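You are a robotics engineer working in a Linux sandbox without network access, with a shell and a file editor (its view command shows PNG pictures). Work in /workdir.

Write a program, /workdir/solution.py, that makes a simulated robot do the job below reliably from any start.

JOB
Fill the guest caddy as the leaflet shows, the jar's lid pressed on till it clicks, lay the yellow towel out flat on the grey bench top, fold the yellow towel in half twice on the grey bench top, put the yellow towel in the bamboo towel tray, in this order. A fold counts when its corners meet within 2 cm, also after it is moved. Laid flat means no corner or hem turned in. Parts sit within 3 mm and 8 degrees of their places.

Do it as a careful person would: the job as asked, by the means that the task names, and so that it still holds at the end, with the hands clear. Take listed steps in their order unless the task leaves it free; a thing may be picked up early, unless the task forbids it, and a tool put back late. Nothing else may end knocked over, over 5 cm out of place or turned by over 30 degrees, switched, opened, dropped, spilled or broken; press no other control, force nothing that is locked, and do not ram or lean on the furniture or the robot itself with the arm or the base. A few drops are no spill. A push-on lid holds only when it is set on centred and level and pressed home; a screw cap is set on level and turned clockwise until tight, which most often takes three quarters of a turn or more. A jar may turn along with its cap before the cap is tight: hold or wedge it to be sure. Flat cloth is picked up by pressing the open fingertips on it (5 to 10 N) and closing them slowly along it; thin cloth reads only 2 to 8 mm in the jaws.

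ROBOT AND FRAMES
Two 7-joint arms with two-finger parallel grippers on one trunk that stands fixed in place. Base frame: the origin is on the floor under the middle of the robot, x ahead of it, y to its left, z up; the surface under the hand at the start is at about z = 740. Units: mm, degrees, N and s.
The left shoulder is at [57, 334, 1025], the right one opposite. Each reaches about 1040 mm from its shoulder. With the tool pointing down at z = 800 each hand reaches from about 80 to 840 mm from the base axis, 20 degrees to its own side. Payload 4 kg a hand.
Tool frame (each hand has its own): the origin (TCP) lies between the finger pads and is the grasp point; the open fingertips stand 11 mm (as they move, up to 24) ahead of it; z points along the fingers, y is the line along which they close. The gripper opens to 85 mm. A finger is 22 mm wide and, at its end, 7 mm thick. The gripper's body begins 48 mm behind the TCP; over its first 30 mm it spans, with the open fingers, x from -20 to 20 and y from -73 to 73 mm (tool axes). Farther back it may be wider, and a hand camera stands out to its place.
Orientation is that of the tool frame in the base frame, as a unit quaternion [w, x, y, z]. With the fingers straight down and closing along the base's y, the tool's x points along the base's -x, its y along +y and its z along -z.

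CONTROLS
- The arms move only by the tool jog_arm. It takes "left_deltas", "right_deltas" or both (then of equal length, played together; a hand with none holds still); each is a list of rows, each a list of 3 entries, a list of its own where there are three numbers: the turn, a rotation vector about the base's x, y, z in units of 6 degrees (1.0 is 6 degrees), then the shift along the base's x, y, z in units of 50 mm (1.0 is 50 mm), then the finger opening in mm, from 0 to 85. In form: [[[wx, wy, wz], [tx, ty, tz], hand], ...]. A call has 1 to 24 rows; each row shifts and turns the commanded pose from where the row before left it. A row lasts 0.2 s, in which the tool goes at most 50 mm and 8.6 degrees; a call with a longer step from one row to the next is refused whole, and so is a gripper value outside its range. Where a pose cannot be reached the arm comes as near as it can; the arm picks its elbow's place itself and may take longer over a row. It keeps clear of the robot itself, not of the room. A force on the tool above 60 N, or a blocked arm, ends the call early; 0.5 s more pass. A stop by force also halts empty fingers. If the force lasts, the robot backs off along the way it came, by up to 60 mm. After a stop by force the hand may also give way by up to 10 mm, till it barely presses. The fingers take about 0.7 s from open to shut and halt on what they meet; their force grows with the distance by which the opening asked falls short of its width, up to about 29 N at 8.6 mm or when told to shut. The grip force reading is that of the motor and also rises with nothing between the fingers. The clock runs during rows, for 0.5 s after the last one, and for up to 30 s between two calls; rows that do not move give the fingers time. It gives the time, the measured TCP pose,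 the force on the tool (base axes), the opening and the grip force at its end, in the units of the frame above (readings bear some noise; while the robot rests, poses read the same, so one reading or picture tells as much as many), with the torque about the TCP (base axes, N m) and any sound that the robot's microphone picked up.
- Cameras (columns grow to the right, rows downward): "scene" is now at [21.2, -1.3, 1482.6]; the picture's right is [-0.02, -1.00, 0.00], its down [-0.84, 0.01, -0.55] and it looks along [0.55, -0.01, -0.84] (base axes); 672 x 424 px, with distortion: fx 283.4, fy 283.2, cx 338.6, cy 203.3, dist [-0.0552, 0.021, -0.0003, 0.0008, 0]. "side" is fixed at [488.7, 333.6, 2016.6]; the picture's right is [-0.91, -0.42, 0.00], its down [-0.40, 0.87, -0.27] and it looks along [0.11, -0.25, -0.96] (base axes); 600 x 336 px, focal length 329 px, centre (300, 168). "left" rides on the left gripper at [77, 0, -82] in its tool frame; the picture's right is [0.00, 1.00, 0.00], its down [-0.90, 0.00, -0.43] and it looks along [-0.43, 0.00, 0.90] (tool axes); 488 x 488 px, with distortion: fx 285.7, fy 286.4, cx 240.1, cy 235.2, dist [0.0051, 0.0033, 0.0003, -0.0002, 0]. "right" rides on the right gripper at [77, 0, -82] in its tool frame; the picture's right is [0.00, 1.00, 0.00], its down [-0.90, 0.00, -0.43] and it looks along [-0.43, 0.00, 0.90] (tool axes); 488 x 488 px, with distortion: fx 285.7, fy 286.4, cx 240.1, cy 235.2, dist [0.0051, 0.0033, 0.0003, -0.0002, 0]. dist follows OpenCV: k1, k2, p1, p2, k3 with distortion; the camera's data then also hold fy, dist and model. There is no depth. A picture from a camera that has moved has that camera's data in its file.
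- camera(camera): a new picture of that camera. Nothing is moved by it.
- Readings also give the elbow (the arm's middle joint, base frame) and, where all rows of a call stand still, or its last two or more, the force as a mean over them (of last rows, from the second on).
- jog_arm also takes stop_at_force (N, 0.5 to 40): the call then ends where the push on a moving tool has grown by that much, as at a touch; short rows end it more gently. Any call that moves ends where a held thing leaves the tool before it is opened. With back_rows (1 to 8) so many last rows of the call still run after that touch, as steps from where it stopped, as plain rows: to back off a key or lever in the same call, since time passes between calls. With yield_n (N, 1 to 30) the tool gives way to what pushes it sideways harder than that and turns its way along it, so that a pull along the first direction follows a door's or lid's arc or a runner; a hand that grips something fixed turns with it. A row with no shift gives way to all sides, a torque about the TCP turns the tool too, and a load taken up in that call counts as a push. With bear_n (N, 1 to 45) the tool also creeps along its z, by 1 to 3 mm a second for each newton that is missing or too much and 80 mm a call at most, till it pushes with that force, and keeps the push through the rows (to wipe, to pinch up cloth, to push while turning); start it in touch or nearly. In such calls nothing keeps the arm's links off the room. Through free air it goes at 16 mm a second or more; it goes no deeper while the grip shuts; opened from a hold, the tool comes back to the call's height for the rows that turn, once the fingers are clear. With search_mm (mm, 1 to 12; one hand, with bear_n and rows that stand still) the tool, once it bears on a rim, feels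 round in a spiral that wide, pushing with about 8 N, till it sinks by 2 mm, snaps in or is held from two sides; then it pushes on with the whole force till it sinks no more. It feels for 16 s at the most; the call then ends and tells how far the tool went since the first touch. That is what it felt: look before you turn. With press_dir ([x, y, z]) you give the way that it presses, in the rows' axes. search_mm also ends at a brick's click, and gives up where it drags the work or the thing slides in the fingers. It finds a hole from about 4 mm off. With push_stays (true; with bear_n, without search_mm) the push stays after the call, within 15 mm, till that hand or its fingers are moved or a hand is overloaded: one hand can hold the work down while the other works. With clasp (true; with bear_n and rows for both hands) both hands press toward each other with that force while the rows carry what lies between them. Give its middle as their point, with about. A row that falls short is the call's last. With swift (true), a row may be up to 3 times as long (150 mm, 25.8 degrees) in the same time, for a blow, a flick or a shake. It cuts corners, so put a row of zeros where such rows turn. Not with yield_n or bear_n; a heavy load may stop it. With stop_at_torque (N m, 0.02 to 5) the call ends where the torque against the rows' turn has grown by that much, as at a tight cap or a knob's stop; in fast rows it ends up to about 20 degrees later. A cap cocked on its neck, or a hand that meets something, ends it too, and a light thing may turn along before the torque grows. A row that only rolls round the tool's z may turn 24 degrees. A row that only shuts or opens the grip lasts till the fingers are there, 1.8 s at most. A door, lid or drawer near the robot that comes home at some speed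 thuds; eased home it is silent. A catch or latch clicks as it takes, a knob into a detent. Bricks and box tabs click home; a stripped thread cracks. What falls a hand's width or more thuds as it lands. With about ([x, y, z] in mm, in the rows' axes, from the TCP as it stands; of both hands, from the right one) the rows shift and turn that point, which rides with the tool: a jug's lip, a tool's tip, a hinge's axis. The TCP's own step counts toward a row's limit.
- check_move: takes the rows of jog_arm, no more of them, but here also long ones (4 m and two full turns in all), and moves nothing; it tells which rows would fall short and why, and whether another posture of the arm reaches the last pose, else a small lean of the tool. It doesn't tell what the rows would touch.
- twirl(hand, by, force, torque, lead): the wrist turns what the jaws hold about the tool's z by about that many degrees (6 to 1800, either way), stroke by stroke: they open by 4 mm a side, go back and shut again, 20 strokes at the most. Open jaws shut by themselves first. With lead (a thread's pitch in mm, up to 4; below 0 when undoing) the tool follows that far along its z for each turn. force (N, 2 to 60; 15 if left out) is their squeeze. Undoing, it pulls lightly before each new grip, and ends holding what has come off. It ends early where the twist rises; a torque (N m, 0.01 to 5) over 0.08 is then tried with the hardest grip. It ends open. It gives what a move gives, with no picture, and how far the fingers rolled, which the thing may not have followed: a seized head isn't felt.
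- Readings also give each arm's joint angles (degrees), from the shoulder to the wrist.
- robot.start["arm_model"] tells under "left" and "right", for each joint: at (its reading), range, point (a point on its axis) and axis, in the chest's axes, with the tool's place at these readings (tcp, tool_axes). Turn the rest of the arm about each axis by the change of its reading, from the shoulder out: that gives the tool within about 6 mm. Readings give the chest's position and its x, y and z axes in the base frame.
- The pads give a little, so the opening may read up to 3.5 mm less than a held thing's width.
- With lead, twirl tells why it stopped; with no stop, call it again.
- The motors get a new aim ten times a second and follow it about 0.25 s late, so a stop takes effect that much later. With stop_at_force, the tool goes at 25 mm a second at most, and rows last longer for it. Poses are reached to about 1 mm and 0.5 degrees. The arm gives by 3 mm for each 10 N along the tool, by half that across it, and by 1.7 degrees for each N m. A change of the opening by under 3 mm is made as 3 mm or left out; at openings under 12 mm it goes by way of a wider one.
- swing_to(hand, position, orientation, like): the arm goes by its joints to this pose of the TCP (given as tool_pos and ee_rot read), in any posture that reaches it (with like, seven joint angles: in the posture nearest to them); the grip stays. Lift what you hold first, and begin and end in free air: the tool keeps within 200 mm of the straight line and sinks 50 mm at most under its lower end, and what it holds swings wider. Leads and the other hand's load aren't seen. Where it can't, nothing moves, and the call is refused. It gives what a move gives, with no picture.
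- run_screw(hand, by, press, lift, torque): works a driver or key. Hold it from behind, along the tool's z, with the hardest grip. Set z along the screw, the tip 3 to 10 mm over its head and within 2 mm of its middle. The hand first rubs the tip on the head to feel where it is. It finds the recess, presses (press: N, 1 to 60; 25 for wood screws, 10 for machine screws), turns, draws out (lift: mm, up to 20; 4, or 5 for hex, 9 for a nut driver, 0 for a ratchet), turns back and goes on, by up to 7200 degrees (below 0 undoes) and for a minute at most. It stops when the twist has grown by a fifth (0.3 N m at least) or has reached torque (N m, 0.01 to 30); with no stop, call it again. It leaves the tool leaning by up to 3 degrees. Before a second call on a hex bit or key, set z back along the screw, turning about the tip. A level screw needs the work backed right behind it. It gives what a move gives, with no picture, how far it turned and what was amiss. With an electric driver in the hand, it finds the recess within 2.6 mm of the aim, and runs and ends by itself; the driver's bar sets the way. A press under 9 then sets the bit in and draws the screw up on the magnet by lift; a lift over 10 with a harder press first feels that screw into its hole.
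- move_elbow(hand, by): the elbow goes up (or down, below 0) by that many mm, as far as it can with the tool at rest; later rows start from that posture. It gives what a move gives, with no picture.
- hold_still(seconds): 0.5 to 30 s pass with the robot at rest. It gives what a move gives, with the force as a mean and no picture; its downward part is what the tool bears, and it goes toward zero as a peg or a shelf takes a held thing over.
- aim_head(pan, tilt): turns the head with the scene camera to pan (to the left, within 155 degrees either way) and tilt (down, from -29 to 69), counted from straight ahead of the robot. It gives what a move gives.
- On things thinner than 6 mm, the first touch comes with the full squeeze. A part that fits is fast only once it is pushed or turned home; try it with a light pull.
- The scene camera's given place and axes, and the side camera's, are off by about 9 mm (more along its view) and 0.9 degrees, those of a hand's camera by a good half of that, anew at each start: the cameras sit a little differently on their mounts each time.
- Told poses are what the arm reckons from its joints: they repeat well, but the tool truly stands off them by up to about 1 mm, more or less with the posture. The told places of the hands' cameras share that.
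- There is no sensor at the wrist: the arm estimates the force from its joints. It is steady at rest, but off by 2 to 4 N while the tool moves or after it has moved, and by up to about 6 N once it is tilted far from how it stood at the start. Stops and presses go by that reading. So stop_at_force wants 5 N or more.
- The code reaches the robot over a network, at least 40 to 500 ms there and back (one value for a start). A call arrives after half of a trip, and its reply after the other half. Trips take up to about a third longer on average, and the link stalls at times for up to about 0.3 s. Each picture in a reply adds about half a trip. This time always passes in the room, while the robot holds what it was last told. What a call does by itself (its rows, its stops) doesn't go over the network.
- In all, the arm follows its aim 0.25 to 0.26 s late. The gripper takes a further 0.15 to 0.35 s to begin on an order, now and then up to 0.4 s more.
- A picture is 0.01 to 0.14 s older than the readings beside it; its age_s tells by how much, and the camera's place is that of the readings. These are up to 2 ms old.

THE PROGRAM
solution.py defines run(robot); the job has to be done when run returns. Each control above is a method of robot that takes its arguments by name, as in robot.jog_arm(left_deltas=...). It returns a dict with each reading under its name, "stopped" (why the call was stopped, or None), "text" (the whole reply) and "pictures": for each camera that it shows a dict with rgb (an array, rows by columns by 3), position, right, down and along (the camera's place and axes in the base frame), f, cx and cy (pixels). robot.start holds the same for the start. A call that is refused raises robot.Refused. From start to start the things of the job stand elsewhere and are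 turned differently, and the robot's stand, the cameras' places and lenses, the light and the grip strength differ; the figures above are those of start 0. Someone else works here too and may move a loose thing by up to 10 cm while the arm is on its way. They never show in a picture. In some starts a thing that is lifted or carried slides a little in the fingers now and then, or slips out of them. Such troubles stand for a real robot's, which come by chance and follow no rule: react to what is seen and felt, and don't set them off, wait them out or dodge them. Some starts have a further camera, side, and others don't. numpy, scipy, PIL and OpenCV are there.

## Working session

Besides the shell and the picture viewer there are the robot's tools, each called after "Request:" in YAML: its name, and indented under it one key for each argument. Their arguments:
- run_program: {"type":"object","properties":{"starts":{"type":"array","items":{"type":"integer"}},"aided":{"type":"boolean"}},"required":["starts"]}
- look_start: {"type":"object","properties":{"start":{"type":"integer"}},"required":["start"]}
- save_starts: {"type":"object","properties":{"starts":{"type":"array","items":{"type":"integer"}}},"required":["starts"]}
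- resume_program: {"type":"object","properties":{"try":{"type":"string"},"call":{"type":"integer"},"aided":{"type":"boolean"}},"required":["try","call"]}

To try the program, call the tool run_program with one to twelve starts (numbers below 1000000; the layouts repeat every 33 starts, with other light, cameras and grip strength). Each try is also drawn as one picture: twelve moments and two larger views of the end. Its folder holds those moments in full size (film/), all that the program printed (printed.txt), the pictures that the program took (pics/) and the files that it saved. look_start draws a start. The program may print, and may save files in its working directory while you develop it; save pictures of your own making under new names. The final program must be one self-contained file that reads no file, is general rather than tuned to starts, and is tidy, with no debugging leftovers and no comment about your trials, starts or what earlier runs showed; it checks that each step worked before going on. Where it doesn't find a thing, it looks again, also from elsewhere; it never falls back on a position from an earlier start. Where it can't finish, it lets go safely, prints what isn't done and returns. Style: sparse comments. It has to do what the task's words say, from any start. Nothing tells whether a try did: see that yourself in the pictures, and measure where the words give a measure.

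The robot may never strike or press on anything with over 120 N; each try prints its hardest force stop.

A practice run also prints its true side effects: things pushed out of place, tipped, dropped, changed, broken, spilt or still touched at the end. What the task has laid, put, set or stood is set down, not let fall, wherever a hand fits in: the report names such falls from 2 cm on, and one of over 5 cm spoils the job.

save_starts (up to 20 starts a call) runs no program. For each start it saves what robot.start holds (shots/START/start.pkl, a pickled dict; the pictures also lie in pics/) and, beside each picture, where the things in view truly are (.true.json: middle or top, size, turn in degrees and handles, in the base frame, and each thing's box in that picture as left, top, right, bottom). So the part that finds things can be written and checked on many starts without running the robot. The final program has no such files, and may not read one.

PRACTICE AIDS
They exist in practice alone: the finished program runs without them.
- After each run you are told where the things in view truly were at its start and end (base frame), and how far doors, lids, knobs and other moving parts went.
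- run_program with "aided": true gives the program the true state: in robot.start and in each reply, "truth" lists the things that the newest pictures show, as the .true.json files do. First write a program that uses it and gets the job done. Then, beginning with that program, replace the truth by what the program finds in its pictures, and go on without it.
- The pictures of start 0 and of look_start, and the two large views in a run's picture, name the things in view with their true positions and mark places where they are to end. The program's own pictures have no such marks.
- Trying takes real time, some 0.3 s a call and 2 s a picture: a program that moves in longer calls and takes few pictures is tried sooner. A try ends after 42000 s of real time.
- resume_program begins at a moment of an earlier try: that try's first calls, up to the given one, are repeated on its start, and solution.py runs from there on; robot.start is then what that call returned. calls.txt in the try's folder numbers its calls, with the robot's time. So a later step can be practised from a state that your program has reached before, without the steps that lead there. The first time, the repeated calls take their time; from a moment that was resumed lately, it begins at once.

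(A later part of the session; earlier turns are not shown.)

```bash
cd /workdir/dev; cat p40_outline.py p50_cloth.py
```

```text
# ---------------------------------------------------------------- seeing the towel

TOWEL_SHORT, TOWEL_LONG = 294.0, 392.0
Corner = namedtuple("Corner", "p inward angle sides")


class Quad(namedtuple("Quad", "points corners gap")):
    """Far left, near left, near right and far right; corners has None where the outline has no square one."""

    @property
    def sides(self):
        """Lengths of the left, near, right and far side."""
        return np.linalg.norm(np.roll(self.points, -1, 0) - self.points, axis=1)

    @property
    def yaw(self):
        return heading(self.points[0] - self.points[1] + self.points[3] - self.points[2])


def yellowness(rgb, grey):
    """Above 1 for the towel, below 1 for wood; glare pales them both."""
    r, g, b = np.moveaxis(rgb / grey, -1, 0)
    return (np.minimum(r, g) - b) / (np.maximum(r, g) + 0.08) / np.interp(rgb[..., 0], [190, 245], [0.41, 0.315])


def fit_line(points):
    middle = points.mean(0)
    along = np.linalg.svd(points - middle, full_matrices=False)[2][0]
    return middle, along * np.sign(along @ (points[-1] - points[0]))


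def cross(a, b):
    return a[..., 0] * b[..., 1] - a[..., 1] * b[..., 0]


def meet(first, second):
    (p, u), (q, v) = first, second
    return p + u * cross(q - p, v) / cross(u, v)


def see_towel(views, bench, z, cell=1.5):
    """The outline of the largest yellow patch, laid on a level plane."""
    grid = Grid(bench.front - 60, bench.front + BENCH_DEPTH - 60, bench.right, bench.left, cell)
    score, seen = np.zeros(grid.shape), np.zeros(grid.shape, bool)
    for view in views:
        rgb, valid = view.plan(grid, z)
        fresh = valid & ~seen
        score[fresh] = yellowness(rgb[fresh], view.grey(bench))
        seen |= valid
    core = cv2.morphologyEx((score > 1).astype(np.uint8), cv2.MORPH_OPEN, np.ones((3, 3)))
    count, labels = cv2.connectedComponents(cv2.dilate(core, np.ones((5, 5))) & (score > 0.6))
    weight = np.bincount(labels[core > 0], minlength=count)
    if weight.max() * cell ** 2 < 2500:
        return None
    mask = (labels == weight.argmax()).astype(np.uint8)
    cells = max(cv2.findContours(mask, cv2.RETR_EXTERNAL, cv2.CHAIN_APPROX_NONE)[0], key=len)[:, 0, ::-1]
    blind = cv2.dilate((~seen).astype(np.uint8), np.ones((7, 7)), borderValue=1)[tuple(cells.T)] > 0
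    return Outline(gaussian_filter1d(grid.place(cells), 1.2, axis=0, mode="wrap"), blind)


class Outline:
    """The towel's silhouette as an anticlockwise rim with a point at each millimetre; blind marks where sight ends."""

    def __init__(self, rim, blind):
        run = np.cumsum(np.linalg.norm(rim - np.roll(rim, 1, 0), axis=1))
        marks = np.arange(run[0], run[-1])
        self.rim = np.c_[np.interp(marks, run, rim[:, 0]), np.interp(marks, run, rim[:, 1])]
        self.blind = np.interp(marks, run, blind) > 0
        if cross(self.rim, np.roll(self.rim, -1, 0)).sum() < 0:
            self.rim, self.blind = self.rim[::-1], self.blind[::-1]
        self.area = cross(self.rim, np.roll(self.rim, -1, 0)).sum() / 2
        self.middle = self.rim.mean(0)
        self.corners = self.find_corners()

    def depth(self, point):
        """How far inside the silhouette a point lies."""
        return cv2.pointPolygonTest(self.rim.astype(np.float32), tuple(map(float, point[:2])), True)

    def straight_run(self, start, way):
        """The rim points from one of them on, as far as they keep to a line."""
        order = (start + way * np.arange(min(450, len(self.rim) // 2))) % len(self.rim)
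        points, end = self.rim[order], 20
        while end + 5 < len(points) and not self.blind[order[end:end + 5]].any():
            chord = unit(points[end + 5] - points[3])
            if np.abs(cross(points[3:end + 5] - points[3], chord)).max() > 2.5 + end / 70:
                break
            end += 5
        return points[3:end]

    def find_corners(self):
        back, ahead = np.roll(self.rim, 20, 0) - self.rim, np.roll(self.rim, -20, 0) - self.rim
        angles = np.degrees(np.arctan2(cross(ahead, back), (ahead * back).sum(1))) % 360
        sharpest = minimum_filter1d(angles, 31, mode="wrap")
        clear = ~maximum_filter1d(self.blind, 41, mode="wrap")
        corners = []
        for i in np.flatnonzero((angles == sharpest) & (angles < 140) & clear):
            runs = [self.straight_run(i, way) for way in (1, -1)]
            (_, u), (_, v) = lines = [fit_line(run[:50]) for run in runs]
            tip = meet(*lines) if abs(cross(u, v)) > 0.3 else self.rim[i]
            tip = tip if norm(tip - self.rim[i]) < 8 else self.rim[i]
            angle = np.degrees(np.arccos(np.clip(u @ v, -1, 1)))
            corners.append(Corner(tip, heading(u + v), angle, [run[-1] - tip for run in runs]))
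        return corners

    def quad(self, yaw=0.0):
        box = cv2.boxPoints(cv2.minAreaRect(self.rim.astype(np.float32)))
        yaw += wrap(heading(box[1] - box[0]) - yaw, 90)
        points, corners = [], []
        for outward in yaw + np.array([45, 135, 225, 315]):
            tip = self.rim[(self.rim @ toward(outward)[:2]).argmax()]
            corner = next((c for c in self.corners if norm(c.p - tip) < 10 and abs(c.angle - 90) < 20), None)
            points.append(corner.p if corner else tip)
            corners.append(corner)
        polygon = np.float32(points)
        gap = max(abs(cv2.pointPolygonTest(polygon, tuple(p), True)) for p in self.rim[::4].tolist())
        return Quad(np.array(points), corners, np.inf if self.blind.any() else gap)

    def short_hems(self):
        """Pairs of square corners with a short hem between them, which runs anticlockwise."""
        square = [c for c in self.corners if abs(c.angle - 90) < 18]
        return [(a, b) for a, b in itertools.permutations(square, 2) if -30 < norm(b.p - a.p) - TOWEL_SHORT < 12
                and abs(wrap(heading(b.p - a.p) - a.inward + 45)) < 15 and abs(wrap(heading(a.p - b.p) - b.inward - 45)) < 15]


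# ---------------------------------------------------------------- handling cloth

LEANS = {0: 0, 16: 1.6, -16: 1.6, 30: 3, -30: 3}
HOVER = 130.0
Spot = namedtuple("Spot", "p height along tilt", defaults=(0.0,))


class Missed(Trouble):
    """The fingers shut on nothing."""


def flat(degrees):
    return toward(degrees)[:2]


class Pinch(namedtuple("Pinch", "p along thickness opening dip follow force corner", defaults=(3.0, 52.0, 0.0, True, 10.0, None))):
    """Fingers that close on the line along, which points into the cloth; the outer one may dip to the bench beside it."""

    @classmethod
    def on_hem(cls, corner, side):
        """A flat layer only gathers along a hem; side is -1 for the one clockwise of the corner's middle line."""
        along = corner.inward + side * corner.angle / 2
        return cls(corner.p + 31 * flat(along) + 11 * flat(along - 90 * side), along, corner=corner)

    @classmethod
    def across(cls, corner):
        """A corner that is creased already gathers across its middle line."""
        depth = np.clip(28 / np.tan(np.radians(corner.angle / 2)), 26, 60)
        return cls(corner.p + depth * flat(corner.inward), corner.inward + 90, 3, 36, 0, False, 7, corner)

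    def spot(self, corner, height, inward):
        """Where the fingertips are when the pinched corner is at a place."""
        turned = inward - self.corner.inward
        return Spot(corner + turn(Z, turned)[:2, :2] @ (self.p - self.corner.p), height, self.along + turned)

    @property
    def sweep(self):
        """The hand follows its outer finger, so that the inner one keeps the rest of the towel in place."""
        return toward(self.along) * self.follow * (self.opening / 2 - 4)


class Hold:
    """A pinch, with the side that the hand faces and its lean about the closing line."""

    def __init__(self, hand, pinch, twist, lean):
        self.hand, self.pinch, self.twist, self.lean = hand, pinch, twist, lean
        down = self.pose(Spot(pinch.p, pinch.thickness + 2, pinch.along), level=pinch.opening > 0)
        R = turn(toward(pinch.along + 90), -np.degrees(pinch.dip / (pinch.opening + 7))) @ down.R
        self.down = Pose(down.apply([0, 0, 24]) - 24 * R[:, 2] - pinch.dip / 2 * Z, R)

    def pose(self, spot, level=False):
        """The tool's pose with the fingertips at a spot; its tilt leans the wrist ahead."""
        R = turn(toward(spot.along + 90), spot.tilt) @ facing(spot.along + self.twist, self.lean)
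        tips = vec(spot.p, self.hand.rig.bench.z + spot.height)
        pose = self.hand.eased(Pose(tips - 24 * R[:, 2], R), R[:, 1] if level else None)
        return pose.shifted(Z * 11 * np.abs(pose.R[2, :2]).sum())

    @property
    def place(self):
        return self.hand.pose.apply([0, 0, 24])[:2]

    @property
    def along(self):
        return self.hand.pose.R[:, 1] * -np.sign(self.twist)


class Fingers:
    """Pinches, carries and drags cloth. A path is a function that gives the spots for a hold."""

    def __init__(self, rig):
        self.rig, self.holds = rig, {}

    def plan(self, pinches, path):
        """The cost of the best holds for the pinches, and those holds with their poses."""
        @functools.cache
        def option(hand, twist, lean):
            if hand in pinches:
                hold = Hold(hand, pinches[hand], twist, lean)
                poses = [hand.eased(hold.down.shifted(HOVER * Z)), hold.down, *map(hold.pose, path(hold))]
                strain, q, _ = hand.route(poses[0], poses[1:], heed=len(pinches) == 1)
            else:
                hold, q = self.holds[hand], hand.joints
                poses = [hand.pose, hand.pose, *map(hold.pose, path(hold))]
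                track = hand.chain.follow(q, poses)
                strain = min(hand.strain(track), 9) if track else np.inf
            return strain, hold, poses, strain < 10 and [hand.chain.body(q) for q in hand.chain.stations(q, poses)]

        hands = [hand for hand in self.rig.hands[::-1] if hand in pinches or hand in self.holds]
        manners = [((twist, lean), cost) for twist in (90, -90) for lean, cost in LEANS.items()]
        choices = itertools.product(*[manners if hand in pinches else [((0, 0), 0)] for hand in hands])
        best, chosen = np.inf, None
        for choice in sorted(choices, key=lambda choice: sum(cost for _, cost in choice)):
            cost = sum(cost for _, cost in choice)
            if cost >= best:
                break
            options = [option(hand, *manner) for hand, (manner, _) in zip(hands, choice)]
            if all(bodies for *_, bodies in options):
                gap = min(map(apart, options[0][3], options[1][3])) if len(hands) == 2 else np.inf
                cost += sum(strain for strain, *_ in options) + max(0, 30 - gap) / 5
                if gap > 12 and cost < best:
                    best, chosen = cost, [(hold, poses) for _, hold, poses, _ in options if hold.hand in pinches]
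        return best, chosen

    def reach(self, path, *choices):
        """Sets the fingers down for the first choice of pinches that comes easily, else for the best one."""
        best, chosen = np.inf, None
        for rank, pinches in enumerate(choices):
            if best > 4 + 3 * rank:
                cost, holds = self.plan(pinches, path)
                if cost + 3 * rank < best:
                    best, chosen = cost + 3 * rank, holds
        if chosen is None:
            raise Trouble("the towel cannot be taken there")
        report("plan", round(best, 1), [(h.hand.name, h.twist, h.lean, h.pinch.opening, h.pinch.p) for h, _ in chosen])
        for hold, poses in chosen:
            other = self.rig.other(hold.hand)
            if other not in self.holds and hold.hand.route(poses[0], poses[1:])[0] >= 10:
                other.park()
            hold.hand.travel(poses[0], poses[1:], grip=hold.pinch.opening)
            self.holds[hold.hand] = hold
        self.rig.move({hold.hand: [hold.down.shifted(30 * Z), hold.down] for hold, _ in chosen}, step=25)
        return [hold for hold, _ in chosen]

    def pinch(self, path, *choices, tries=2):
        holds = self.reach(path, *choices)
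        steps, force = np.linspace(0, 1, 8), holds[0].pinch.force
        for attempt in range(tries):
            for hold in holds if attempt else ():
                hold.hand.shift(15 * Z, grip=10)
                hold.hand.move(hold.down.shifted(15 * Z), grip=hold.pinch.opening)
                hold.hand.move(hold.down)
            self.rig.play({hold.hand: [(hold.hand.pose, hold.pinch.opening)] * 3 for hold in holds}, bear_n=force, **PRESS)
            self.rig.play({hold.hand: [(hold.hand.pose.shifted(went * hold.pinch.sweep), hold.pinch.opening * (1 - shut))
                                       for went, shut in zip([0, *steps, 1], [*steps, 1, 1])] for hold in holds},
                          bear_n=force, **PRESS)
            if self.rig.stopped:
                self.rig.play({hold.hand: [(hold.hand.pose, hold.hand.opening * (1 - shut)) for shut in (*steps, 1)]
                               for hold in holds}, bear_n=force, **PRESS)
            report("pinched", [hold.hand.opening for hold in holds])
            holds = [hold for hold in holds if hold.hand.opening < 2.2]
            if not holds:
                return
        raise Missed("the pinch caught no cloth")

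    def carry(self, path, part=slice(None), step=35, **options):
        self.rig.move({hand: [hold.pose(spot) for spot in path(hold)[part]] for hand, hold in self.holds.items()},
                      step=step, **options)

    def shake(self, by):
        self.rig.play({hand: [(hand.pose.shifted(sign * by), 0) for sign in (1, -1, 1, -1, 0)] for hand in self.holds}, swift=True)

    def release(self, *hands):
        """Undoes the pinch, so that the gathered cloth unrolls outward."""
        holds = [self.holds[hand] for hand in hands]
        ends = {hold: hold.hand.eased(hold.hand.pose.shifted(-norm(hold.pinch.sweep) * unit(hold.along * [1, 1, 0]))) for hold in holds}
        self.rig.play({hold.hand: [(hold.hand.pose.blend(end, t), 16 + t * (hold.pinch.opening - 16)) for t in np.linspace(0, 1, 6)]
                       for hold, end in ends.items()})
        self.withdraw(*hands)

    def withdraw(self, *hands):
        for hand in hands:
            self.holds.pop(hand, None)
        self.rig.move({hand: [hand.pose.shifted(30 * Z), hand.eased(hand.pose.shifted(HOVER * Z))] for hand in hands}, roughly=True)

    def drag(self, strokes, thickness=3.0):
        """Presses shut fingers on the cloth and slides it from one point to another."""
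        def path(hold):
            return [Spot(p, thickness + 2, 0) for p in np.linspace(*strokes[hold.hand], 4)[1:]]

        self.reach(path, {hand: Pinch(start, 0, thickness, 0) for hand, (start, _) in strokes.items()})
        self.carry(path, step=10, bear_n=5, **PRESS)
        self.withdraw(*strokes)

    def slide(self, hand, start, along, stations, thickness):
        """Presses open fingers on a folded cloth and slides it through stations of place and heading."""
        height = thickness - 8

        def path(_):
            return [Spot(place, height, turned) for place, turned in stations]

        hold, = self.reach(path, {hand: Pinch(start, along, thickness, 72, follow=False)})
        hand.stay(6, bear_n=7, **PRESS)
        height = hand.pose.p[2] - hold.down.p[2] + thickness + 2
        self.carry(path, step=12, bear_n=5, **PRESS)
        self.withdraw(hand)
```

```bash
cd /workdir/dev; cat p55_towel.py x30.py fake30.py fake8.py mock.py mockall.sh off.py
```

```text
# ---------------------------------------------------------------- the towel

HEM_RANGE = 35.0, 140.0
SKEW, FOLD_TILT, BERTH_YAW = 18.0, 48.0, -36.0
HALVED_DEPTH = 198.0


class TowelWork(Fingers):
    def __init__(self, rig, caddy):
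        super().__init__(rig)
        self.bench, self.caddy = rig.bench, caddy
        self.left, self.right = rig.hands
        self.tray = self.lane = self.tip = None
        rig.obstacles = [(FULL_CADDY, caddy)]

    def at(self, x, y):
        """A point so far in from the bench's front edge and to the left of the free lane's middle."""
        return vec(self.bench.front + x, self.lane + y)

    # ---- looking

    def find_tray(self):
        places = [self.bench.at(*place) for place in ((420, -420), (300, -380), (400, -250))]
        for place in ([self.tray.p] if self.tray else []) + places:
            sighting = search(BAMBOO, [self.right.look_at(place, -40, 0, 400)], standing(0, 0, self.bench.z))
            report("tray", BAMBOO, sighting)
            if sighting.good and sighting.seen > 0.8:
                self.tray = standing(*sighting.pose.p, wrap(sighting.pose.yaw, 180))
                return
        raise Trouble("the towel tray was not found")

    def prepare(self):
        """Finds the tray and picks the lane between it and the caddy."""
        self.left.park()
        self.find_tray()
        low, high = self.tray.apply(BAMBOO.points)[:, 1].max(), self.caddy.apply(CADDY.points)[:, 1].min()
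        self.lane = min((low + high) / 2, low + TOWEL_SHORT / 2 + 60)

    def glance(self, hand, centre, yaw, height):
        eye = vec(centre, self.bench.z + height)
        poses = [hand.eased(Pose(eye + back * unit(self.at(250, 0) - centre) @ np.eye(2, 3) - 15 * toward(yaw), facing(yaw + aside, -8)))
                 for back in (0, 70, 140) for aside in (0, 25, -25, 50, -50)]
        hand.travel(next((pose for pose in poses if hand.route(pose)[0] < 6), poses[0]), grip=85)
        view = hand.look()
        view.hide(self.caddy.apply(FULL_CADDY.solids[1]))
        return view

    def survey(self, hand, centre, yaw, height, thickness=3.0, whole=True):
        """The towel's outline; more pictures are taken where it is missing or runs out of sight."""
        views, elsewhere = [], [self.at(*place) for place in ((380, 100), (200, -200), (150, 200))]
        while True:
            views.append(self.glance(hand, centre, yaw, height))
            outline = see_towel(views, self.bench, self.bench.z + thickness)
            note(views[-1], outline)
            if outline is None:
                if not elsewhere:
                    raise Trouble("the towel was not found")
                centre, height = elsewhere.pop(0), 400
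            elif whole and outline.blind.any() and len(views) < 3:
                centre = (outline.rim[outline.blind].mean(0) * 2 + outline.middle) / 3
            else:
                return outline

    # ---- laying it flat

    def abreast(self, stations, span, inward, y=0.0):
        """A path for two corners side by side; inward is the left one's, and the right one's mirrors it."""
        return lambda hold: [hold.pinch.spot(self.at(x, y + hold.hand.side * (span + more) / 2), height, hold.hand.side * inward)
                             for x, height, more in stations]

    @staticmethod
    def on_corner(corner, creased):
        """The pinches that may take a corner, best first."""
        sides = (-1, 1) if norm(corner.sides[0]) > min(60, norm(corner.sides[1])) else (1, -1)
        return [Pinch.across(corner)] * creased + [Pinch.on_hem(corner, side) for side in sides]

    def take_corner(self, hand, path, corners):
        try:
            self.pinch(path, *[{hand: pinch} for corner in corners for pinch in self.on_corner(corner, True)], tries=1)
        except Missed:
            self.release(hand)
            self.pinch(path, *[{hand: pinch} for corner in corners for pinch in self.on_corner(corner, False)])

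    def trail(self, corners):
        """Lifts the towel by one of the corners and lays it down in a line behind the right hand."""
        end = vec(self.bench.front + 100, self.bench.middle - 470)
        lines = [heading(self.bench.at(x, 0)[:2] - end) for x in range(150, 400, 20)]
        line = max(lines, key=lambda line: min(norm(end + 540 * flat(line) - self.caddy.p[:2]), 190) + line / 90)

        def path(hold):
            return [Spot(hold.pinch.p, 150, hold.pinch.along),
                    *[hold.pinch.spot(end + run * flat(line), height, line) for run, height in ((490, 500), (255, 255), (30, 30), (0, 14))]]

        self.take_corner(self.right, path, corners)
        self.carry(path, slice(2), step=40)
        self.rig.wait(1)
        self.carry(path, slice(2, None))
        return end + 390 * flat(line)

    def lay_diagonal(self, tip):
        """With one corner held, takes the opposite one and lays the diagonal so that the other two show."""
        span = np.hypot(TOWEL_SHORT, TOWEL_LONG) - 12
        path = self.abreast([(220, 200, -20), (280, 310, -15), (280, 310, 0), (350, 270, 0), (230, 150, 0), (100, 35, 0), (70, 14, 0)],
                            span, -90, -10)
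        self.take_corner(self.left, path, [tip])
        self.carry(path, slice(2))
        self.carry(self.abreast([(280, 310, 45)], span, -90, -10), step=3, stop_at_force=5)
        report("span", norm(self.holds[self.left].place - self.holds[self.right].place))
        self.carry(path, slice(2, 3))
        self.shake(45 * Z)
        self.carry(path, slice(3, 4))
        self.rig.wait(1)
        self.carry(path, slice(4, None), step=25)

    def lay_flat(self, pinches, away):
        """Hangs the towel by a short hem and lays it down along the lane."""
        stations = ([(200, 200, -25), (80, 420, -15), (30, 400, -4), (65, 335, -4), (420, 60, -4), (495, 14, -4)] if away else
                    [(250, 220, -25), (470, 410, -15), (505, 395, -4), (475, 335, -4), (125, 60, -4), (55, 14, -4)])
        path = self.abreast(stations, TOWEL_SHORT, -135 if away else -45)
        self.pinch(path, pinches)
        self.carry(path, slice(3))
        self.rig.wait(1)
        self.carry(path, slice(3, None), step=25)
        self.release(*self.rig.hands)

    def open_up(self, outline, attempt):
        """From any heap to a towel that lies roughly flat."""
        def promise(corner):
            return norm(corner.p - outline.middle) - 2 * abs(corner.angle - 90) if self.tip is None else -norm(corner.p - self.tip)

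        corners = sorted(outline.corners, key=promise, reverse=True)
        if not corners:
            raise Trouble("the towel shows no corner")
        self.tip = None
        tail = self.trail((corners[attempt % min(2, len(corners)):] + corners)[:3])
        held = self.holds[self.right].place
        tip = max(self.survey(self.left, tail, 70, 330, whole=False).corners, key=lambda c: norm(c.p - held), default=None)
        report("tip", tip and (tip.p, round(tip.angle), round(norm(tip.p - held))))
        if tip is None or norm(tip.p - held) < 400:
            self.tip = tip and tip.p
            raise Trouble("the towel was not held by a corner")
        self.lay_diagonal(tip)
        self.release(self.right)
        held = self.holds[self.left].place
        peaks = [c for c in self.survey(self.right, self.at(220, -20), -60, 400, whole=False).corners
                 if 215 < norm(c.p - held) < 310 and abs(c.angle - 90) < 25 and c.p[0] > held[0] + 100]
        report("peaks", [c.p - held for c in peaks])
        if not peaks:
            raise Trouble("no third corner showed")
        self.lay_flat({self.right: Pinch.on_hem(max(peaks, key=lambda c: c.p[1]), 1)}, away=True)

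    def lay_again(self, hems):
        a, b = max(hems, key=lambda hem: min(norm(hem[0].sides[1]), norm(hem[1].sides[0])))
        away = a.p[1] < b.p[1]
        first, second = (self.right, self.left) if away else (self.left, self.right)
        self.lay_flat({first: Pinch.on_hem(a, 1), second: Pinch.on_hem(b, -1)}, away)

    def smooth(self, quad):
        """Drags the towel by its near or its far corners, whichever have more room; that pulls it straight."""
        near = quad.points[:, 0].mean() > self.bench.front + np.mean(HEM_RANGE) + TOWEL_LONG / 2 - 10
        x = HEM_RANGE[0] + 24 if near else HEM_RANGE[1] + TOWEL_LONG - 24
        strokes = {}
        for hand, i in zip(self.rig.hands, (1, 2) if near else (0, 3)):
            inward = quad.corners[i].inward if quad.corners[i] else quad.yaw + 225 + 90 * i
            strokes[hand] = quad.points[i] + 34 * flat(inward), self.at(x, hand.side * (TOWEL_SHORT / 2 - 21))
        self.drag(strokes)

    def spread(self):
        """Works on the towel till it lies flat in the lane; gives its corners."""
        smoothed = laid = opened = 0
        for _ in range(14):
            self.left.park()
            outline = self.survey(self.right, self.at(280, 15), -90, 470)
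            quad = outline.quad()
            slack = np.array([TOWEL_LONG, TOWEL_SHORT] * 2) - quad.sides
            astray = quad.points.mean(0) - self.at(np.mean(HEM_RANGE) + TOWEL_LONG / 2, 0)
            report("quad", quad.points.round().astype(int).tolist(), [int(bool(c)) for c in quad.corners], round(quad.gap), slack.round(), astray.round(), round(quad.yaw), round(outline.area / TOWEL_LONG / TOWEL_SHORT, 2))
            if (all(quad.corners) and quad.gap < 7 + smoothed and slack.max() < 4 + 1.5 * smoothed and slack.min() > -15
                    and (np.abs(astray) < [75, 30]).all() and abs(quad.yaw) < 8):
                return quad
            try:
                if outline.area > 0.84 * TOWEL_LONG * TOWEL_SHORT and quad.sides[::2].mean() > 330 and smoothed < 2 + all(quad.corners):
                    smoothed += 1
                    self.smooth(quad)
                elif outline.short_hems() and laid < 2:
                    smoothed, laid = 0, laid + 1
                    self.lay_again(outline.short_hems())
                else:
                    smoothed, laid, opened = 0, 0, opened + 1
                    self.open_up(outline, (opened - 1) // 2)
            except Trouble as trouble:
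                report("Trouble", trouble)
                self.let_go()
        raise Trouble("the towel could not be laid flat")

    def let_go(self):
        """Lowers whatever is held onto the bench and opens the fingers."""
        full = [hold for hand, hold in self.holds.items() if hand.grip == 0 and hand.opening > 2.2]
        if full:
            middle = np.mean([hold.place for hold in full], axis=0)
            aloft = max(hold.hand.pose.p[2] for hold in full) > self.bench.z + 80
            aside = (np.clip(middle, self.at(150, -50), self.at(250, 50)) - middle) * aloft
            self.rig.move({hold.hand: [hold.pose(Spot(hold.place + aside, 25, heading(hold.along)))] for hold in full},
                          may_stop=True, roughly=True)
        if self.holds:
            self.release(*self.holds)

    # ---- folding

    def first_fold(self, quad, berth):
        """Pinches and path that lift the towel by its middle and lay it down halved, with its hems at the berth.

        The skew of the pinches sets the upper leaf a little to the left, which the second fold takes back."""
        left, right = quad.points[:2].mean(0), quad.points[2:].mean(0)
        across = unit(left - right)
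        yaw, half = heading(across) - 90, norm(left - right) / 2 - 13
        pinches = {hand: Pinch(middle - 15 * hand.side * across, yaw + SKEW, 3, 56, follow=False)
                   for hand, middle in zip(self.rig.hands, (left, right))}
        stations = ((-25, 205, 65), (-25, 175, 65), (35, 160, 65), (75, 140, 65), (115, 85, 50), (177, 14, 35), (197, 22, 35), (217, 60, 35))

        def path(hold):
            side = hold.hand.side * half
            between = (hold.pinch.p - side * across + berth.p[:2]) / 2 + side * flat((yaw + berth.yaw) / 2 + 90)
            return [Spot(hold.pinch.p, 70, yaw), Spot(hold.pinch.p, 205, yaw), Spot(between, 215, (yaw + berth.yaw) / 2, 30),
                    *[Spot(berth.apply([ahead, side, 0])[:2], height, berth.yaw, tilt) for ahead, height, tilt in stations]]

        return pinches, path

    def second_fold(self, start, goal):
        """Pinches and path that carry the near right corner, and the edge behind it, over onto the goal."""
        along = heading(goal - start)
        ahead, behind = flat(along), flat(along - 90)
        insets = {self.left: 15, self.right: HALVED_DEPTH - 30}
        pinches = {hand: Pinch(start + 32 * ahead + inset * behind, along, 6, 78, 5) for hand, inset in insets.items()}
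        stations = ((220, 35, 0, 0), (158, 100, 0, 0), (128, 92, 0.8, 0), (82, 45, 1, 3), (70, 20, 1, 3),
                    (44, 74, 1, 3), (19, 87, 1, 3), (38, 170, 0.4, 3))

        def path(hold):
            near = hold.hand is self.left
            return [Spot(goal - short * ahead + (insets[hold.hand] + aside) * behind, height + 8 * (not near), along, tilt * FOLD_TILT * near)
                    for short, height, tilt, aside in stations]

        return pinches, path

    def halve(self, quad):
        berth = standing(*self.bench.at(135, -125), BERTH_YAW)
        pinches, path = self.first_fold(quad, berth)
        self.pinch(path, pinches)
        self.carry(path, slice(4), step=30)
        self.rig.wait(1)
        self.carry(path, slice(4, 9), step=16)
        self.rig.play({hand: [(hand.pose, 24)] for hand in pinches})
        self.carry(path, slice(9, None), step=15)
        self.withdraw(*pinches)
        self.left.park()
        return self.survey(self.right, berth.apply([95, 0, 0])[:2], BERTH_YAW - 90, 330, 7).quad(BERTH_YAW)

    def quarter(self, quad, width):
        """Folds the halved towel, whose leaves are that wide, to the left."""
        end, start = quad.points[1:3]
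        goal = start + unit(end - start) * (norm(end - start) + width) / 2
        pinches, path = self.second_fold(start, goal)
        self.pinch(path, pinches)
        self.carry(path, slice(2), step=20)
        for hand in pinches:
            hand.look()
        self.carry(path, slice(2, 3), step=20)
        self.carry(path, slice(3, 5), step=15)
        # The leading finger stays while the other one draws back, then sweeps the turned-up edge over.
        self.rig.play({hand: [(hand.pose.shifted(-hold.along * (opening / 2 - 6) + Z * max(0, hold.along[2] * (opening - 12))), opening)
                              for opening in (24, 36, 48, 60, 70, 70, 70, 70)] for hand, hold in self.holds.items()})
        ahead = vec(unit(end - start), 0)
        self.rig.move({hand: [hand.eased(hand.pose.shifted(run * ahead + rise * Z)) for run, rise in ((45, 32), (70, 45))]
                       for hand in pinches}, step=8)
        self.carry(path, slice(7, None))
        self.holds.clear()
        self.left.park()
        return self.survey(self.right, (goal * 3 + start) / 4 + 95 * flat(quad.yaw), quad.yaw - 50, 230, 12).quad(quad.yaw)

    # ---- putting it away

    def bring_to_tray(self, quad):
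        """Slides the folded towel in front of the tray."""
        start, goal = quad.points.mean(0), self.tray.apply([-270, 0, 0])[:2]
        goal[0] = max(goal[0], self.bench.front + 125)
        corner = vec(goal[0], min(start[1], goal[1] + 260))
        self.slide(self.right, start, quad.yaw, [((start + corner) / 2, (quad.yaw + self.tray.yaw) / 2),
                                                 *[(corner + t * (goal - corner), self.tray.yaw) for t in (0, 0.33, 0.67, 1)]], 16)
        return self.survey(self.right, goal + (10, 0), -30, 230, 12).quad(self.tray.yaw)

    def put_away(self, quad):
        """Takes the folded towel by its far edge and draws it over the rim into the tray."""
        edge, back = quad.points[::3].mean(0), quad.yaw + 180

        def path(_):
            return [Spot(edge + 50 * flat(back), 48, back),
                    *[Spot(self.tray.apply([x, 0, 0])[:2], height, self.tray.yaw + 180)
                      for x, height in ((-170, 100), (-97, 115), (-42, 112), (3, 78), (42, 48), (60, 30))]]

        self.pinch(path, {self.right: Pinch(edge + 25 * flat(back), back, 12, 66, 11)})
        self.carry(path, slice(3), step=15)
        self.carry(path, slice(3, None), step=12)
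        self.release(self.right)
SHOW_TOWEL=True
def score(tag):
    t=TRUTH['yellow towel']; d=np.array(t['own_corners'],float)[:,:2]
    print('SCORE',tag,'t',RIG[0].state['time_s'],'open',t['lies_open'],'top',t['top_z'],'spread %.0f'%max(norm(a-b) for a in d for b in d),'pairs',sorted(round(norm(a-b)) for a,b in itertools.combinations(d,2))[:2],np.array(t['own_corners']).astype(int).tolist())
RIG=[]
def calibrate(rig,hand,caddy):
    manners=((-25,20),(25,-5),(70,22),(115,0)) if hand is rig.left else ((20,20),(65,32),(100,12))
    views=[hand.look_at(caddy.p,yaw,pitch,280) for yaw,pitch in manners]
    s=fit(CADDY,caddy,views,[.5,.5,0.3,0,0,.3],(9,7,5,4,3,2,1.5),mount_spread=[4,4,4,0.6,0.6,0.6]); report('calibration',CADDY,s,hand.mount)
def begin(robot):
    rig=Rig(robot); RIG.append(rig); b=rig.bench=truth_bench(robot); L,R=rig.hands
    if b.room(L.pose.p)<120: L.shift(Y*(b.room(L.pose.p)-120))
    c=TRUTH['walnut guest caddy']; caddy=standing(*c['centre'][:2],740,c['yaw'])
    R.park(); calibrate(rig,L,caddy); L.park(); calibrate(rig,R,caddy)
    w=TowelWork(rig,caddy); w.prepare()
    return rig,w,L,R
def show(tag,q): report(tag,q.points.round().astype(int).tolist(),q.sides.round(),round(min(q.gap,999))); score(tag)
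@guarded
def run(robot):
    rig,w,L,R=begin(robot)
    q=w.spread(); score('flat'); width=q.sides[1::2].mean()
    q=w.halve(q); show('fold1',q)
    q=w.quarter(q,width); show('fold2',q)
    q=w.bring_to_tray(q); show('slid',q)
    w.put_away(q)
    w.glance(R,w.tray.p[:2],-40,250); score('tray')
CAP=520
SHOW_TOWEL=False
_n=[0]; B=[]
def _poly(pts):
    pts=np.array(pts,float); rim=np.vstack([np.linspace(a,b,200)[:-1] for a,b in zip(pts,np.roll(pts,-1,0))]); return Outline(rim,np.zeros(len(rim)))
def search(shape,views,*a): return Sighting(standing(*views[0].hand.rig.bench.at(420,-440)),1,1,1)
def fit(shape,pose,*a,**k): return Sighting(pose,1,1,1)
def _survey(w,hand,centre,yaw,height,thickness=3,whole=True):
    w.glance(hand,centre,yaw,height); i=_n[0]; _n[0]+=1; at=w.at
    rect=lambda x0,x1,y0,y1:_poly([at(x1,y1),at(x0,y1),at(x0,y0),at(x1,y0)])
    if i==0:
        c=vec(TRUTH['yellow towel']['own_corners'][2][:2]); return _poly([c,c+100*flat(15),c+[220,120],c+[150,200],c+[60,190],c+100*flat(105)])
    if i==1:
        A=w.holds[w.right].place; h=heading(centre-A); t=A+455*flat(h); return _poly([A,t+110*flat(h-135),t,t+110*flat(h+135)])
    if i==2: return _poly([at(70,235),at(70,-255),at(305,235-176)])
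    if i==3: return rect(110,490,-147,147)
    if i==4: return rect(35,415,-147,147) 
    if i==5: return _poly([at(532,110),at(495,147),at(140,147),at(140,-147),at(532,-147)])
    if i==6: return rect(35,427,-147,147) if START%2 else rect(140,532,-147,147)
    P=standing(*w.bench.at(135,-125),BERTH_YAW); rr=lambda x0,x1,y0,y1:_poly(P.apply([(x1,y1,0),(x0,y1,0),(x0,y0,0),(x1,y0,0)])[:,:2])
    if i==7: return rr(0,200,-153,153)
    if i==8: return rr(0,205,-10,150)
    x,y=w.tray.apply([-270,0,0])[:2]-at(0,0)
    return rect(x-102,x+102,y-80,y+80)
TowelWork.survey=_survey
def _true(sh):
    t=TRUTH[NAMES[sh.name]]; return standing(*t['centre'][:2],t['foot_top_z'][0],t['yaw'] if sh.period else 0)
LYING={int(k):v for k,v in [a.split(':') for a in os.environ.get('LY','').split()]}
def search(sh,views,rest,centre=None,*a,**k):
    if centre is not None and sh is not CADDY: return Sighting(rest.shifted(centre*[1,1,0]),1,1,1)
    if sh.size[2]>40 and os.environ.get('LY2'):
        r=np.random.default_rng(START+int(sh.hue)); b=RIG[0].bench
        return Sighting(standing(*b.at(r.uniform(120,260),r.uniform(150,480))[:2],0,r.uniform(0,360))@Pose(vec(-sh.size[2]/2,0,740+sh.size[0]),turn(Y,90)),1,1,1) if sh.name==os.environ['LY2'] else Sighting(_true(sh),1,1,1)
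    return Sighting(_true(sh),1,1,1)
def fit(sh,pose,*a,**k): return Sighting(pose,1,1,1)
def find_bench(*v):
    b=TRUTH['grey bench top']['top']; return Bench(b[0]-390,b[1]+570,740.)
_sg=Hand.set_grip
def _set(h,o):
    _sg(h,o)
    if o==0: h.rig.state['left_opening']=W[0]
Hand.set_grip=_set
CaddyWork.holding=lambda s,g: True
CaddyWork.clicked=lambda s: s.hand.pose.p[2]<830 or getattr(s,'_c',0) 
_pl=CaddyWork.press_lid
def _pl2(s): s._c=0; CaddyWork.clicked=lambda s: True; _pl(s)
CaddyWork.press_lid=_pl2
_plan=CaddyWork.choose; W=[0]
def _p(s,part):
    t=_plan(s,part); W[0]=t.grip.width; return t
CaddyWork.choose=_p
import pickle,json,glob,sys,time
class Mock:
    class Refused(Exception): pass
    def __init__(s,i,ns):
        s.ns=ns; s.start=pickle.load(open(f'/workdir/shots/{i}/start.pkl','rb')); T={}
        for f in glob.glob(f'/workdir/shots/{i}/pics/*.true.json'):
            for t in json.load(open(f))['things']: T[t['name']]=t
        s.start['truth']=list(T.values()); np=ns['np']
        s.st={k:v for k,v in s.start.items() if k not in('arm_model','pictures')}
        s.ch={h:ns['Chain'](s.start['arm_model'][h],np.array(s.start['chest position'])) for h in('left','right')}
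        s.q={h:np.array(s.start['arm_model'][h]['at']) for h in s.ch}
    def rep(s):
        for h in s.ch:
            p=s.ch[h].forward(s.q[h])[0]; x,y,z,w=s.ns['Rotation'].from_matrix(p.R).as_quat()
            s.st.update({h+'_tool_pos':list(p.p),h+'_ee_rot':[w,x,y,z],h+'_joint angles':list(s.q[h])})
        s.st['text']=''; return dict(s.st,pictures={})
    def jog_arm(s,**k):
        np=s.ns['np']
        for h in s.ch:
            rows=k.get(h+'_deltas')
            if not rows: continue
            assert len(rows)<=24
            p=s.ch[h].forward(s.q[h])[0]; worst=99
            for w,t,g in rows:
                k3=3 if k.get('swift') else 1; assert np.linalg.norm(w)*6<=8.6*k3 and np.linalg.norm(t)<=1.0001*k3
                p=s.ns['Pose'](p.p+50*np.array(t),s.ns['turn'](w,6)@p.R)
                s.q[h],e=s.ch[h].settle(s.q[h],p,10); worst=min(worst,s.ch[h].margin(s.q[h]) if e<3 else -99)
            if worst<3: print('   !!!!! LIMIT',h,worst)
            s.st[h+'_opening']=max(g,3.5)
        gap=s.ns['apart'](*[s.ch[h].body(s.q[h]) for h in s.ch])
        if gap<25: print('   !!!!! ARMS',round(gap))
        return s.rep()
    def swing_to(s,hand,position,orientation,like):
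        s.q[hand]=s.ns['np'].array(like); return s.rep()
    def hold_still(s,seconds): return s.rep()
    def camera(s,camera): return {'pictures':{camera:s.start['pictures'][camera]},'stopped':None,'text':''}
if __name__=='__main__':
    ns={}; exec(compile(open(sys.argv[2] if len(sys.argv)>2 else '/workdir/solution.py').read(),'solution.py','exec'),ns)
    t=time.time(); ns['run'](Mock(int(sys.argv[1]),ns)); print(time.time()-t)
#!/bin/bash
# mockall.sh FAKE [starts] : plans of all layouts with the kinematic mock
cd /workdir; cat solution.py dev/$1 > /tmp/s.py; shift
one(){ V=0 N=$1 python3 dev/mock.py $1 /tmp/s.py > /tmp/mock_$1.txt 2>&1; }; export -f one
echo ${@:-$(seq 0 32)} | tr ' ' '\n' | OMP_NUM_THREADS=1 xargs -P2 -I{} bash -c 'one {}'
# offline helpers: load the parts of the program and saved pictures
import sys,json,glob,os,pickle,re
for part in sorted(glob.glob('/workdir/dev/p[1-8][0-9]_*.py')): exec(compile(open(part).read(),part,'exec'))
np.set_printoptions(precision=2, suppress=True, linewidth=200)
CAM_R=np.array([[0,1,0],[-np.cos(np.radians(25.5)),0,-np.sin(np.radians(25.5))],[-np.sin(np.radians(25.5)),0,np.cos(np.radians(25.5))]]).T
class FakeHand:
    def __init__(s,opening=85,mount=None,bench=None): s.bench=bench; s.rig=s; s.opening=opening; s.mount=np.zeros(6) if mount is None else mount
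def load(f):
    d=json.load(open(f[:-4]+'.json')); d['rgb']=cv2.imread(f)[:,:,::-1].copy(); return d
def view(f,opening=85,hand=None):
    d=load(f)
    if not f.endswith(('left.png','right.png')): return View(d)
    h=hand or FakeHand(opening); h.opening=opening
    h.pose=Pose(vec(d['position']),orthonormal(np.array([d['right'],d['down'],d['along']]).T))@Pose(CAMERA_AT,CAM_R).inverse()
    return View(d,h)
def truth(i):
    T={}
    for f in glob.glob(f'/workdir/shots/{i%33}/pics/*.true.json'):
        for t in json.load(open(f))['things']: T[t['name']]=t
    return T
def bench_of(i):
    b=truth(i)['grey bench top']['top']; return Bench(b[0]-390,b[1]+570,740.0)
def save(f,im): cv2.imwrite(f,np.clip(im,0,255).astype(np.uint8)[...,::-1] if im.ndim==3 else np.clip(im,0,255).astype(np.uint8))
def sheet(ims,cols):
    H=max(i.shape[0] for i in ims); W=max(i.shape[1] for i in ims)
    ims=[cv2.copyMakeBorder(np.ascontiguousarray(i),0,H-i.shape[0]+2,0,W-i.shape[1]+2,cv2.BORDER_CONSTANT) for i in ims]
    while len(ims)%cols: ims.append(ims[0]*0)
    return np.vstack([np.hstack(ims[r:r+cols]) for r in range(0,len(ims),cols)])
def draw_outline(v,o,b,z=743,box=None,s=1.2,extra=()):
    lo,hi=(o.rim.min(0)-40,o.rim.max(0)+40) if box is None else map(np.array,box)
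    g=Grid(lo[0],hi[0],lo[1],hi[1],1/s); im=np.ascontiguousarray(np.clip(v.plan(g,z)[0],0,255).astype(np.uint8)[::-1,::-1])
    px=lambda p:(int(round((hi[1]-p[1])*s)),int(round((hi[0]-p[0])*s)))
    for p,bl in zip(o.rim[::3],o.blind[::3]): cv2.circle(im,px(p),0,(255,0,255) if bl else (0,0,0),-1)
    for c in o.corners:
        for sd in c.sides: cv2.line(im,px(c.p),px(c.p+sd),(0,0,255),1)
        cv2.line(im,px(c.p),px(c.p+28*c.inward),(255,0,0),1); cv2.putText(im,'%d'%c.angle,px(c.p-14*c.inward),0,.45,(255,0,0),1)
    for p in extra: cv2.circle(im,px(p),3,(0,160,0),-1)
    return im

NAMES={'green bottle':'green shampoo bottle','yellow bottle':'yellow conditioner bottle','blue bottle':'blue shower gel bottle','pink bottle':'pink body milk bottle','jar':'cotton pad jar','tumbler':'white tumbler','soap dish':'guest soap dish','soap':'lavender soap bar','lid':'wooden jar lid','caddy':'walnut guest caddy','towel tray':'bamboo towel tray'}
def overlay(v,items,s=2,box=None):
    im=cv2.resize(np.clip(v.rgb,0,255).astype(np.uint8),None,fx=s,fy=s,interpolation=cv2.INTER_CUBIC); pts=[]
    for sh,p in items:
        q,n,vis=v.trace(p,sh.contour(p,v)); pts.append(q)
        for a,ok in zip((q+.5)*s-.5,vis): cv2.circle(im,tuple(np.round(a).astype(int)),1 if s>2 else 0,(255,0,0) if ok else (0,0,255),-1)
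    if box:
        c=np.clip((np.vstack(pts).mean(0)*s).astype(int),box//2,488*s-box//2); im=im[c[1]-box//2:c[1]+box//2,c[0]-box//2:c[0]+box//2]
    return im[::-1,::-1]
```

```bash
cd /workdir; cat dev/s.sh; dev/s.sh 048 129 "INJ|plan|hover|grip|level|free|Trouble" 0 60 230 | sed -n '8,50p'
```

```text
#!/bin/bash
# s.sh RUN START REGEX [from] [count] [width]
grep -E "$3" /workdir/runs/$1_start$2/log.txt | sed -e 's/  */ /g' -e 's/\[ /[/g' -e 's/^ > //' -e 's/ bottle//' -e 's/tilt 0 //' -e 's/ w=[0-9]*//' -e 's/stopped in row \([0-9]*\) ([a-z]* hand): the force on the tool changed.*/STOP/' | tail -n +${4:-1} | head -n ${5:-30} | cut -c1-${6:-150}
hover blue [725.8 454.5 785.9] q 0.91 0.26 1.00 err [0.8 -0.5 -0.1] | [-0.3 -0.1 0. ]
grip blue 28.0 [-0.3 0.4 0.5]
INJECTED drop
Trouble dropped
level blue [636. 326. 754.1] q 0.71 0.78 1.00 err [-10. -10. 0.1] tilt 90 | [-0.8 -0.7 0. ]
free blue [634.4 323.9 757.4] q 0.86 0.73 1.00 err [-11.6 -12.1 3.4] tilt 90 | [-0.7 -0.7 0.2]
level blue [635.5 325.4 754.1] q 0.73 0.71 1.00 err [-10.5 -10.6 0.1] tilt 90 | [-0.8 -0.6 0. ]
free blue [640. 329.1 754.1] q 0.78 0.72 1.00 err [-6. -6.9 0.1] tilt 90 | [-0.7 -0.7 -0. ]
plan blue None
plan blue (1.6, 0.0, (0, 0, 48), 'pitch', 110, 'yaw', 40, 70, 2)
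hover blue [640.3 329.7 754.1] q 0.72 0.79 1.00 err [-5.7 -6.3 0.1] tilt 90 | [4.3 4.8 0. ]
plan blue None
plan blue (1.2, 0.0, (0, 0, 48), 'pitch', 110, 'yaw', 41, 70, 2)
hover blue [640. 329.5 754.1] q 0.78 0.76 1.00 err [-6. -6.5 0.1] tilt 90 | [-0.5 0.1 0. ]
grip blue 28.0 [0.3 0.4 0.3]
plan blue (3.7, 2.2, (0, 0, 73), 'pitch', 45, 'yaw', -125, -150, 42)
hover blue [339.9 410. 754.1] q 0.74 0.85 1.00 err [-4.1 -15. 0.1] tilt 90 | [5.1 -9. 0. ]
plan blue (2.8, 0.3, (0, 0, 73), 'pitch', 45, 'yaw', -125, -150, 30)
hover blue [341.5 414.3 754.1] q 0.74 0.80 1.00 err [-2.5 -10.7 0.1] tilt 90 | [2. 4.1 0. ]
grip blue 0.0 [0.2 -0.4 -0.2]
Trouble the blue was missed
level blue [342.8 414.3 754.1] q 0.73 0.70 1.00 err [-3.2 -12.7 0.1] tilt 90 | [-0.4 -0.9 0. ]
free blue [342.3 413. 753.4] q 0.76 0.66 1.00 err [-3.7 -14. -0.6] tilt 90 | [-0.4 -0.9 0.1]
level blue [342.6 413.6 754.1] q 0.68 0.76 1.00 err [-3.4 -13.4 0.1] tilt 90 | [-0.3 -0.9 0. ]
free blue [342.3 412.6 754.6] q 0.72 0.74 1.00 err [-3.7 -14.4 0.6] tilt 90 | [-0.3 -0.9 0.1]
plan blue (3.5, 1.5, (0, 0, 73), 'pitch', 45, 'yaw', -124, -150, 42)
hover blue [341.8 411.5 754.1] q 0.74 0.82 1.00 err [-4.2 -15.5 0.1] tilt 90 | [-1. -2.1 0. ]
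grip blue 0.0 [0.2 -0.1 -0.8]
Trouble the blue was missed
level blue [342.5 412.8 754.1] q 0.74 0.71 1.00 err [-3.5 -14.2 0.1] tilt 90 | [-0.3 -0.9 0. ]
free blue [342.3 412.4 754.8] q 0.74 0.66 1.00 err [-3.7 -14.6 0.8] tilt 90 | [-0.3 -0.9 0.2]
level blue [342.2 413.1 754.1] q 0.74 0.75 1.00 err [-3.8 -13.9 0.1] tilt 90 | [-0.3 -0.9 0. ]
free blue [341.9 412.5 754.9] q 0.72 0.74 1.00 err [-4.1 -14.5 0.9] tilt 90 | [-0.3 -0.9 0.1]
plan blue (3.5, 1.5, (0, 0, 73), 'pitch', 45, 'yaw', -124, -150, 42)
hover blue [342.5 413.5 754.1] q 0.76 0.85 1.00 err [-3.5 -13.5 0.1] tilt 90 | [0.7 0.2 0. ]
grip blue 0.0 [-0.3 0.4 0.2]
Trouble the blue was missed
level blue [341.9 412. 754.1] q 0.75 0.68 1.00 err [-4.1 -15. 0.1] tilt 90 | [-0.3 -0.9 0. ]
free blue [342. 412.5 754.2] q 0.70 0.65 1.00 err [-4. -14.5 0.2] tilt 90 | [-0.4 -0.9 0.2]
level blue [342.2 413.2 754.1] q 0.71 0.77 1.00 err [-3.8 -13.8 0.1] tilt 90 | [-0.3 -0.9 0. ]
free blue [342.2 412.6 754.5] q 0.74 0.76 1.00 err [-3.8 -14.4 0.5] tilt 90 | [-0.3 -0.9 0.1]
plan blue (3.5, 1.7, (0, 0, 73), 'pitch', 45, 'yaw', -125, -150, 42)
hover blue [341.7 411. 754.1] q 0.73 0.81 1.00 err [-4.3 -16. 0.1] tilt 90 | [-1.4 -1.9 0. ]
```

```bash
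cd /workdir; grep -n -E "camera|hover|grip|free" runs/048_start129/log.txt | sed -n '38,62p' | cut -c1-110; ls runs/048_start129/pics | head -100 | tr '\n' ' '; cat dev/pick.py
```

```text
153:  > hover blue bottle [339.9 410.  754.1]  q 0.74 0.85 1.00 err [ -4.1 -15.    0.1] tilt 90 | [ 5.1 -9.   
156:#103 camera left 
157:  > hover blue bottle [341.5 414.3 754.1]  q 0.74 0.80 1.00 err [ -2.5 -10.7   0.1] tilt 90 | [2.  4.1 0. 
161:  > grip blue bottle 0.0 [ 0.2 -0.4 -0.2]
170:#114 camera left 
173:#116 camera left 
176:#119 camera left 
178:  > free blue bottle [342.3 413.  753.4]  q 0.76 0.66 1.00 err [ -3.7 -14.   -0.6] tilt 90 | [-0.4 -0.9  0
180:#121 camera left 
182:#123 camera left 
184:#125 camera left 
186:  > free blue bottle [342.3 412.6 754.6]  q 0.72 0.74 1.00 err [ -3.7 -14.4   0.6] tilt 90 | [-0.3 -0.9  0
189:#127 camera left 
190:  > hover blue bottle [341.8 411.5 754.1]  q 0.74 0.82 1.00 err [ -4.2 -15.5   0.1] tilt 90 | [-1.  -2.1  
194:  > grip blue bottle 0.0 [ 0.2 -0.1 -0.8]
203:#138 camera left 
206:#140 camera left 
209:#143 camera left 
211:  > free blue bottle [342.3 412.4 754.8]  q 0.74 0.66 1.00 err [ -3.7 -14.6   0.8] tilt 90 | [-0.3 -0.9  0
213:#145 camera left 
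215:#147 camera left 
217:#149 camera left 
219:  > free blue bottle [341.9 412.5 754.9]  q 0.72 0.74 1.00 err [ -4.1 -14.5   0.9] tilt 90 | [-0.3 -0.9  0
222:#151 camera left 
223:  > hover blue bottle [342.5 413.5 754.1]  q 0.76 0.85 1.00 err [ -3.5 -13.5   0.1] tilt 90 | [0.7 0.2 0. 
000_left.json 000_left.png 000_right.json 000_right.png 000_scene.json 000_scene.png 000_side.json 000_side.png 004_left.json 004_left.png 008_left.json 008_left.png 010_left.json 010_left.png 013_left.json 013_left.png 015_left.json 015_left.png 019_right.json 019_right.png 022_right.json 022_right.png 027_right.json 027_right.png 037_left.json 037_left.png 039_left.json 039_left.png 042_left.json 042_left.png 050_left.json 050_left.png 058_left.json 058_left.png 061_left.json 061_left.png 068_left.json 068_left.png 077_left.json 077_left.png 079_left.json 079_left.png 095_left.json 095_left.png 097_left.json 097_left.png 099_left.json 099_left.png 102_left.json 102_left.png 104_left.json 104_left.png 106_left.json 106_left.png 109_left.json 109_left.png 111_left.json 111_left.png 126_left.json 126_left.png 129_left.json 129_left.png 141_left.json 141_left.png 144_left.json 144_left.png 147_left.json 147_left.png 149_left.json 149_left.png 152_left.json 152_left.png 154_left.json 154_left.png 157_left.json 157_left.png 169_left.json 169_left.png 171_left.json 171_left.png 174_left.json 174_left.png 177_left.json 177_left.png 179_left.json 179_left.png 181_left.json 181_left.png 184_left.json 184_left.png 197_left.json 197_left.png 199_left.json 199_left.png 202_left.json 202_left.png 205_left.json 205_left.png 207_left.json 207_left.png import cv2,numpy as np,glob,re,sys
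# pick.py RUN cols size x0,y0,w  start:#n ... : chosen pictures by log number
def pic(d,n):
    log=open(d+'/log.txt').read().split('\n'); cams=[l for l in log if re.match(r'#\d+ camera',l)]
    fs=[f for f in sorted(glob.glob(d+'/pics/*.png')) if not f.split('/')[-1].startswith('000')][-len(cams):]
    return next((f,l) for f,l in zip(fs,cams) if l.startswith(f'#{n} '))
if __name__=='__main__':
    run,cols,sz=sys.argv[1],int(sys.argv[2]),int(sys.argv[3]); x,y,w=map(int,sys.argv[4].split(',')); ims=[]
    for a in sys.argv[5:]:
        s,ns=a.split(':')
        for n in ns.split(','):
            f,l=pic(f'/workdir/runs/{run}_start{s}',n); im=cv2.imread(f)
            im=im[60:400,230:570] if 'scene' in f else im[y:y+w,x:x+w]
            im=cv2.resize(im,(sz,sz),interpolation=cv2.INTER_CUBIC); cv2.putText(im,f'{s} #{n}',(3,12),0,.45,(0,0,255)); ims.append(im)
            print(s,n,re.sub(r"[',()]","",l.split(' ',3)[3]).replace('] [','|'))
    while len(ims)%cols: ims.append(ims[0]*0)
    cv2.imwrite('/workdir/v/a.png',np.vstack([np.hstack(ims[i:i+cols]) for i in range(0,len(ims),cols)]))
```

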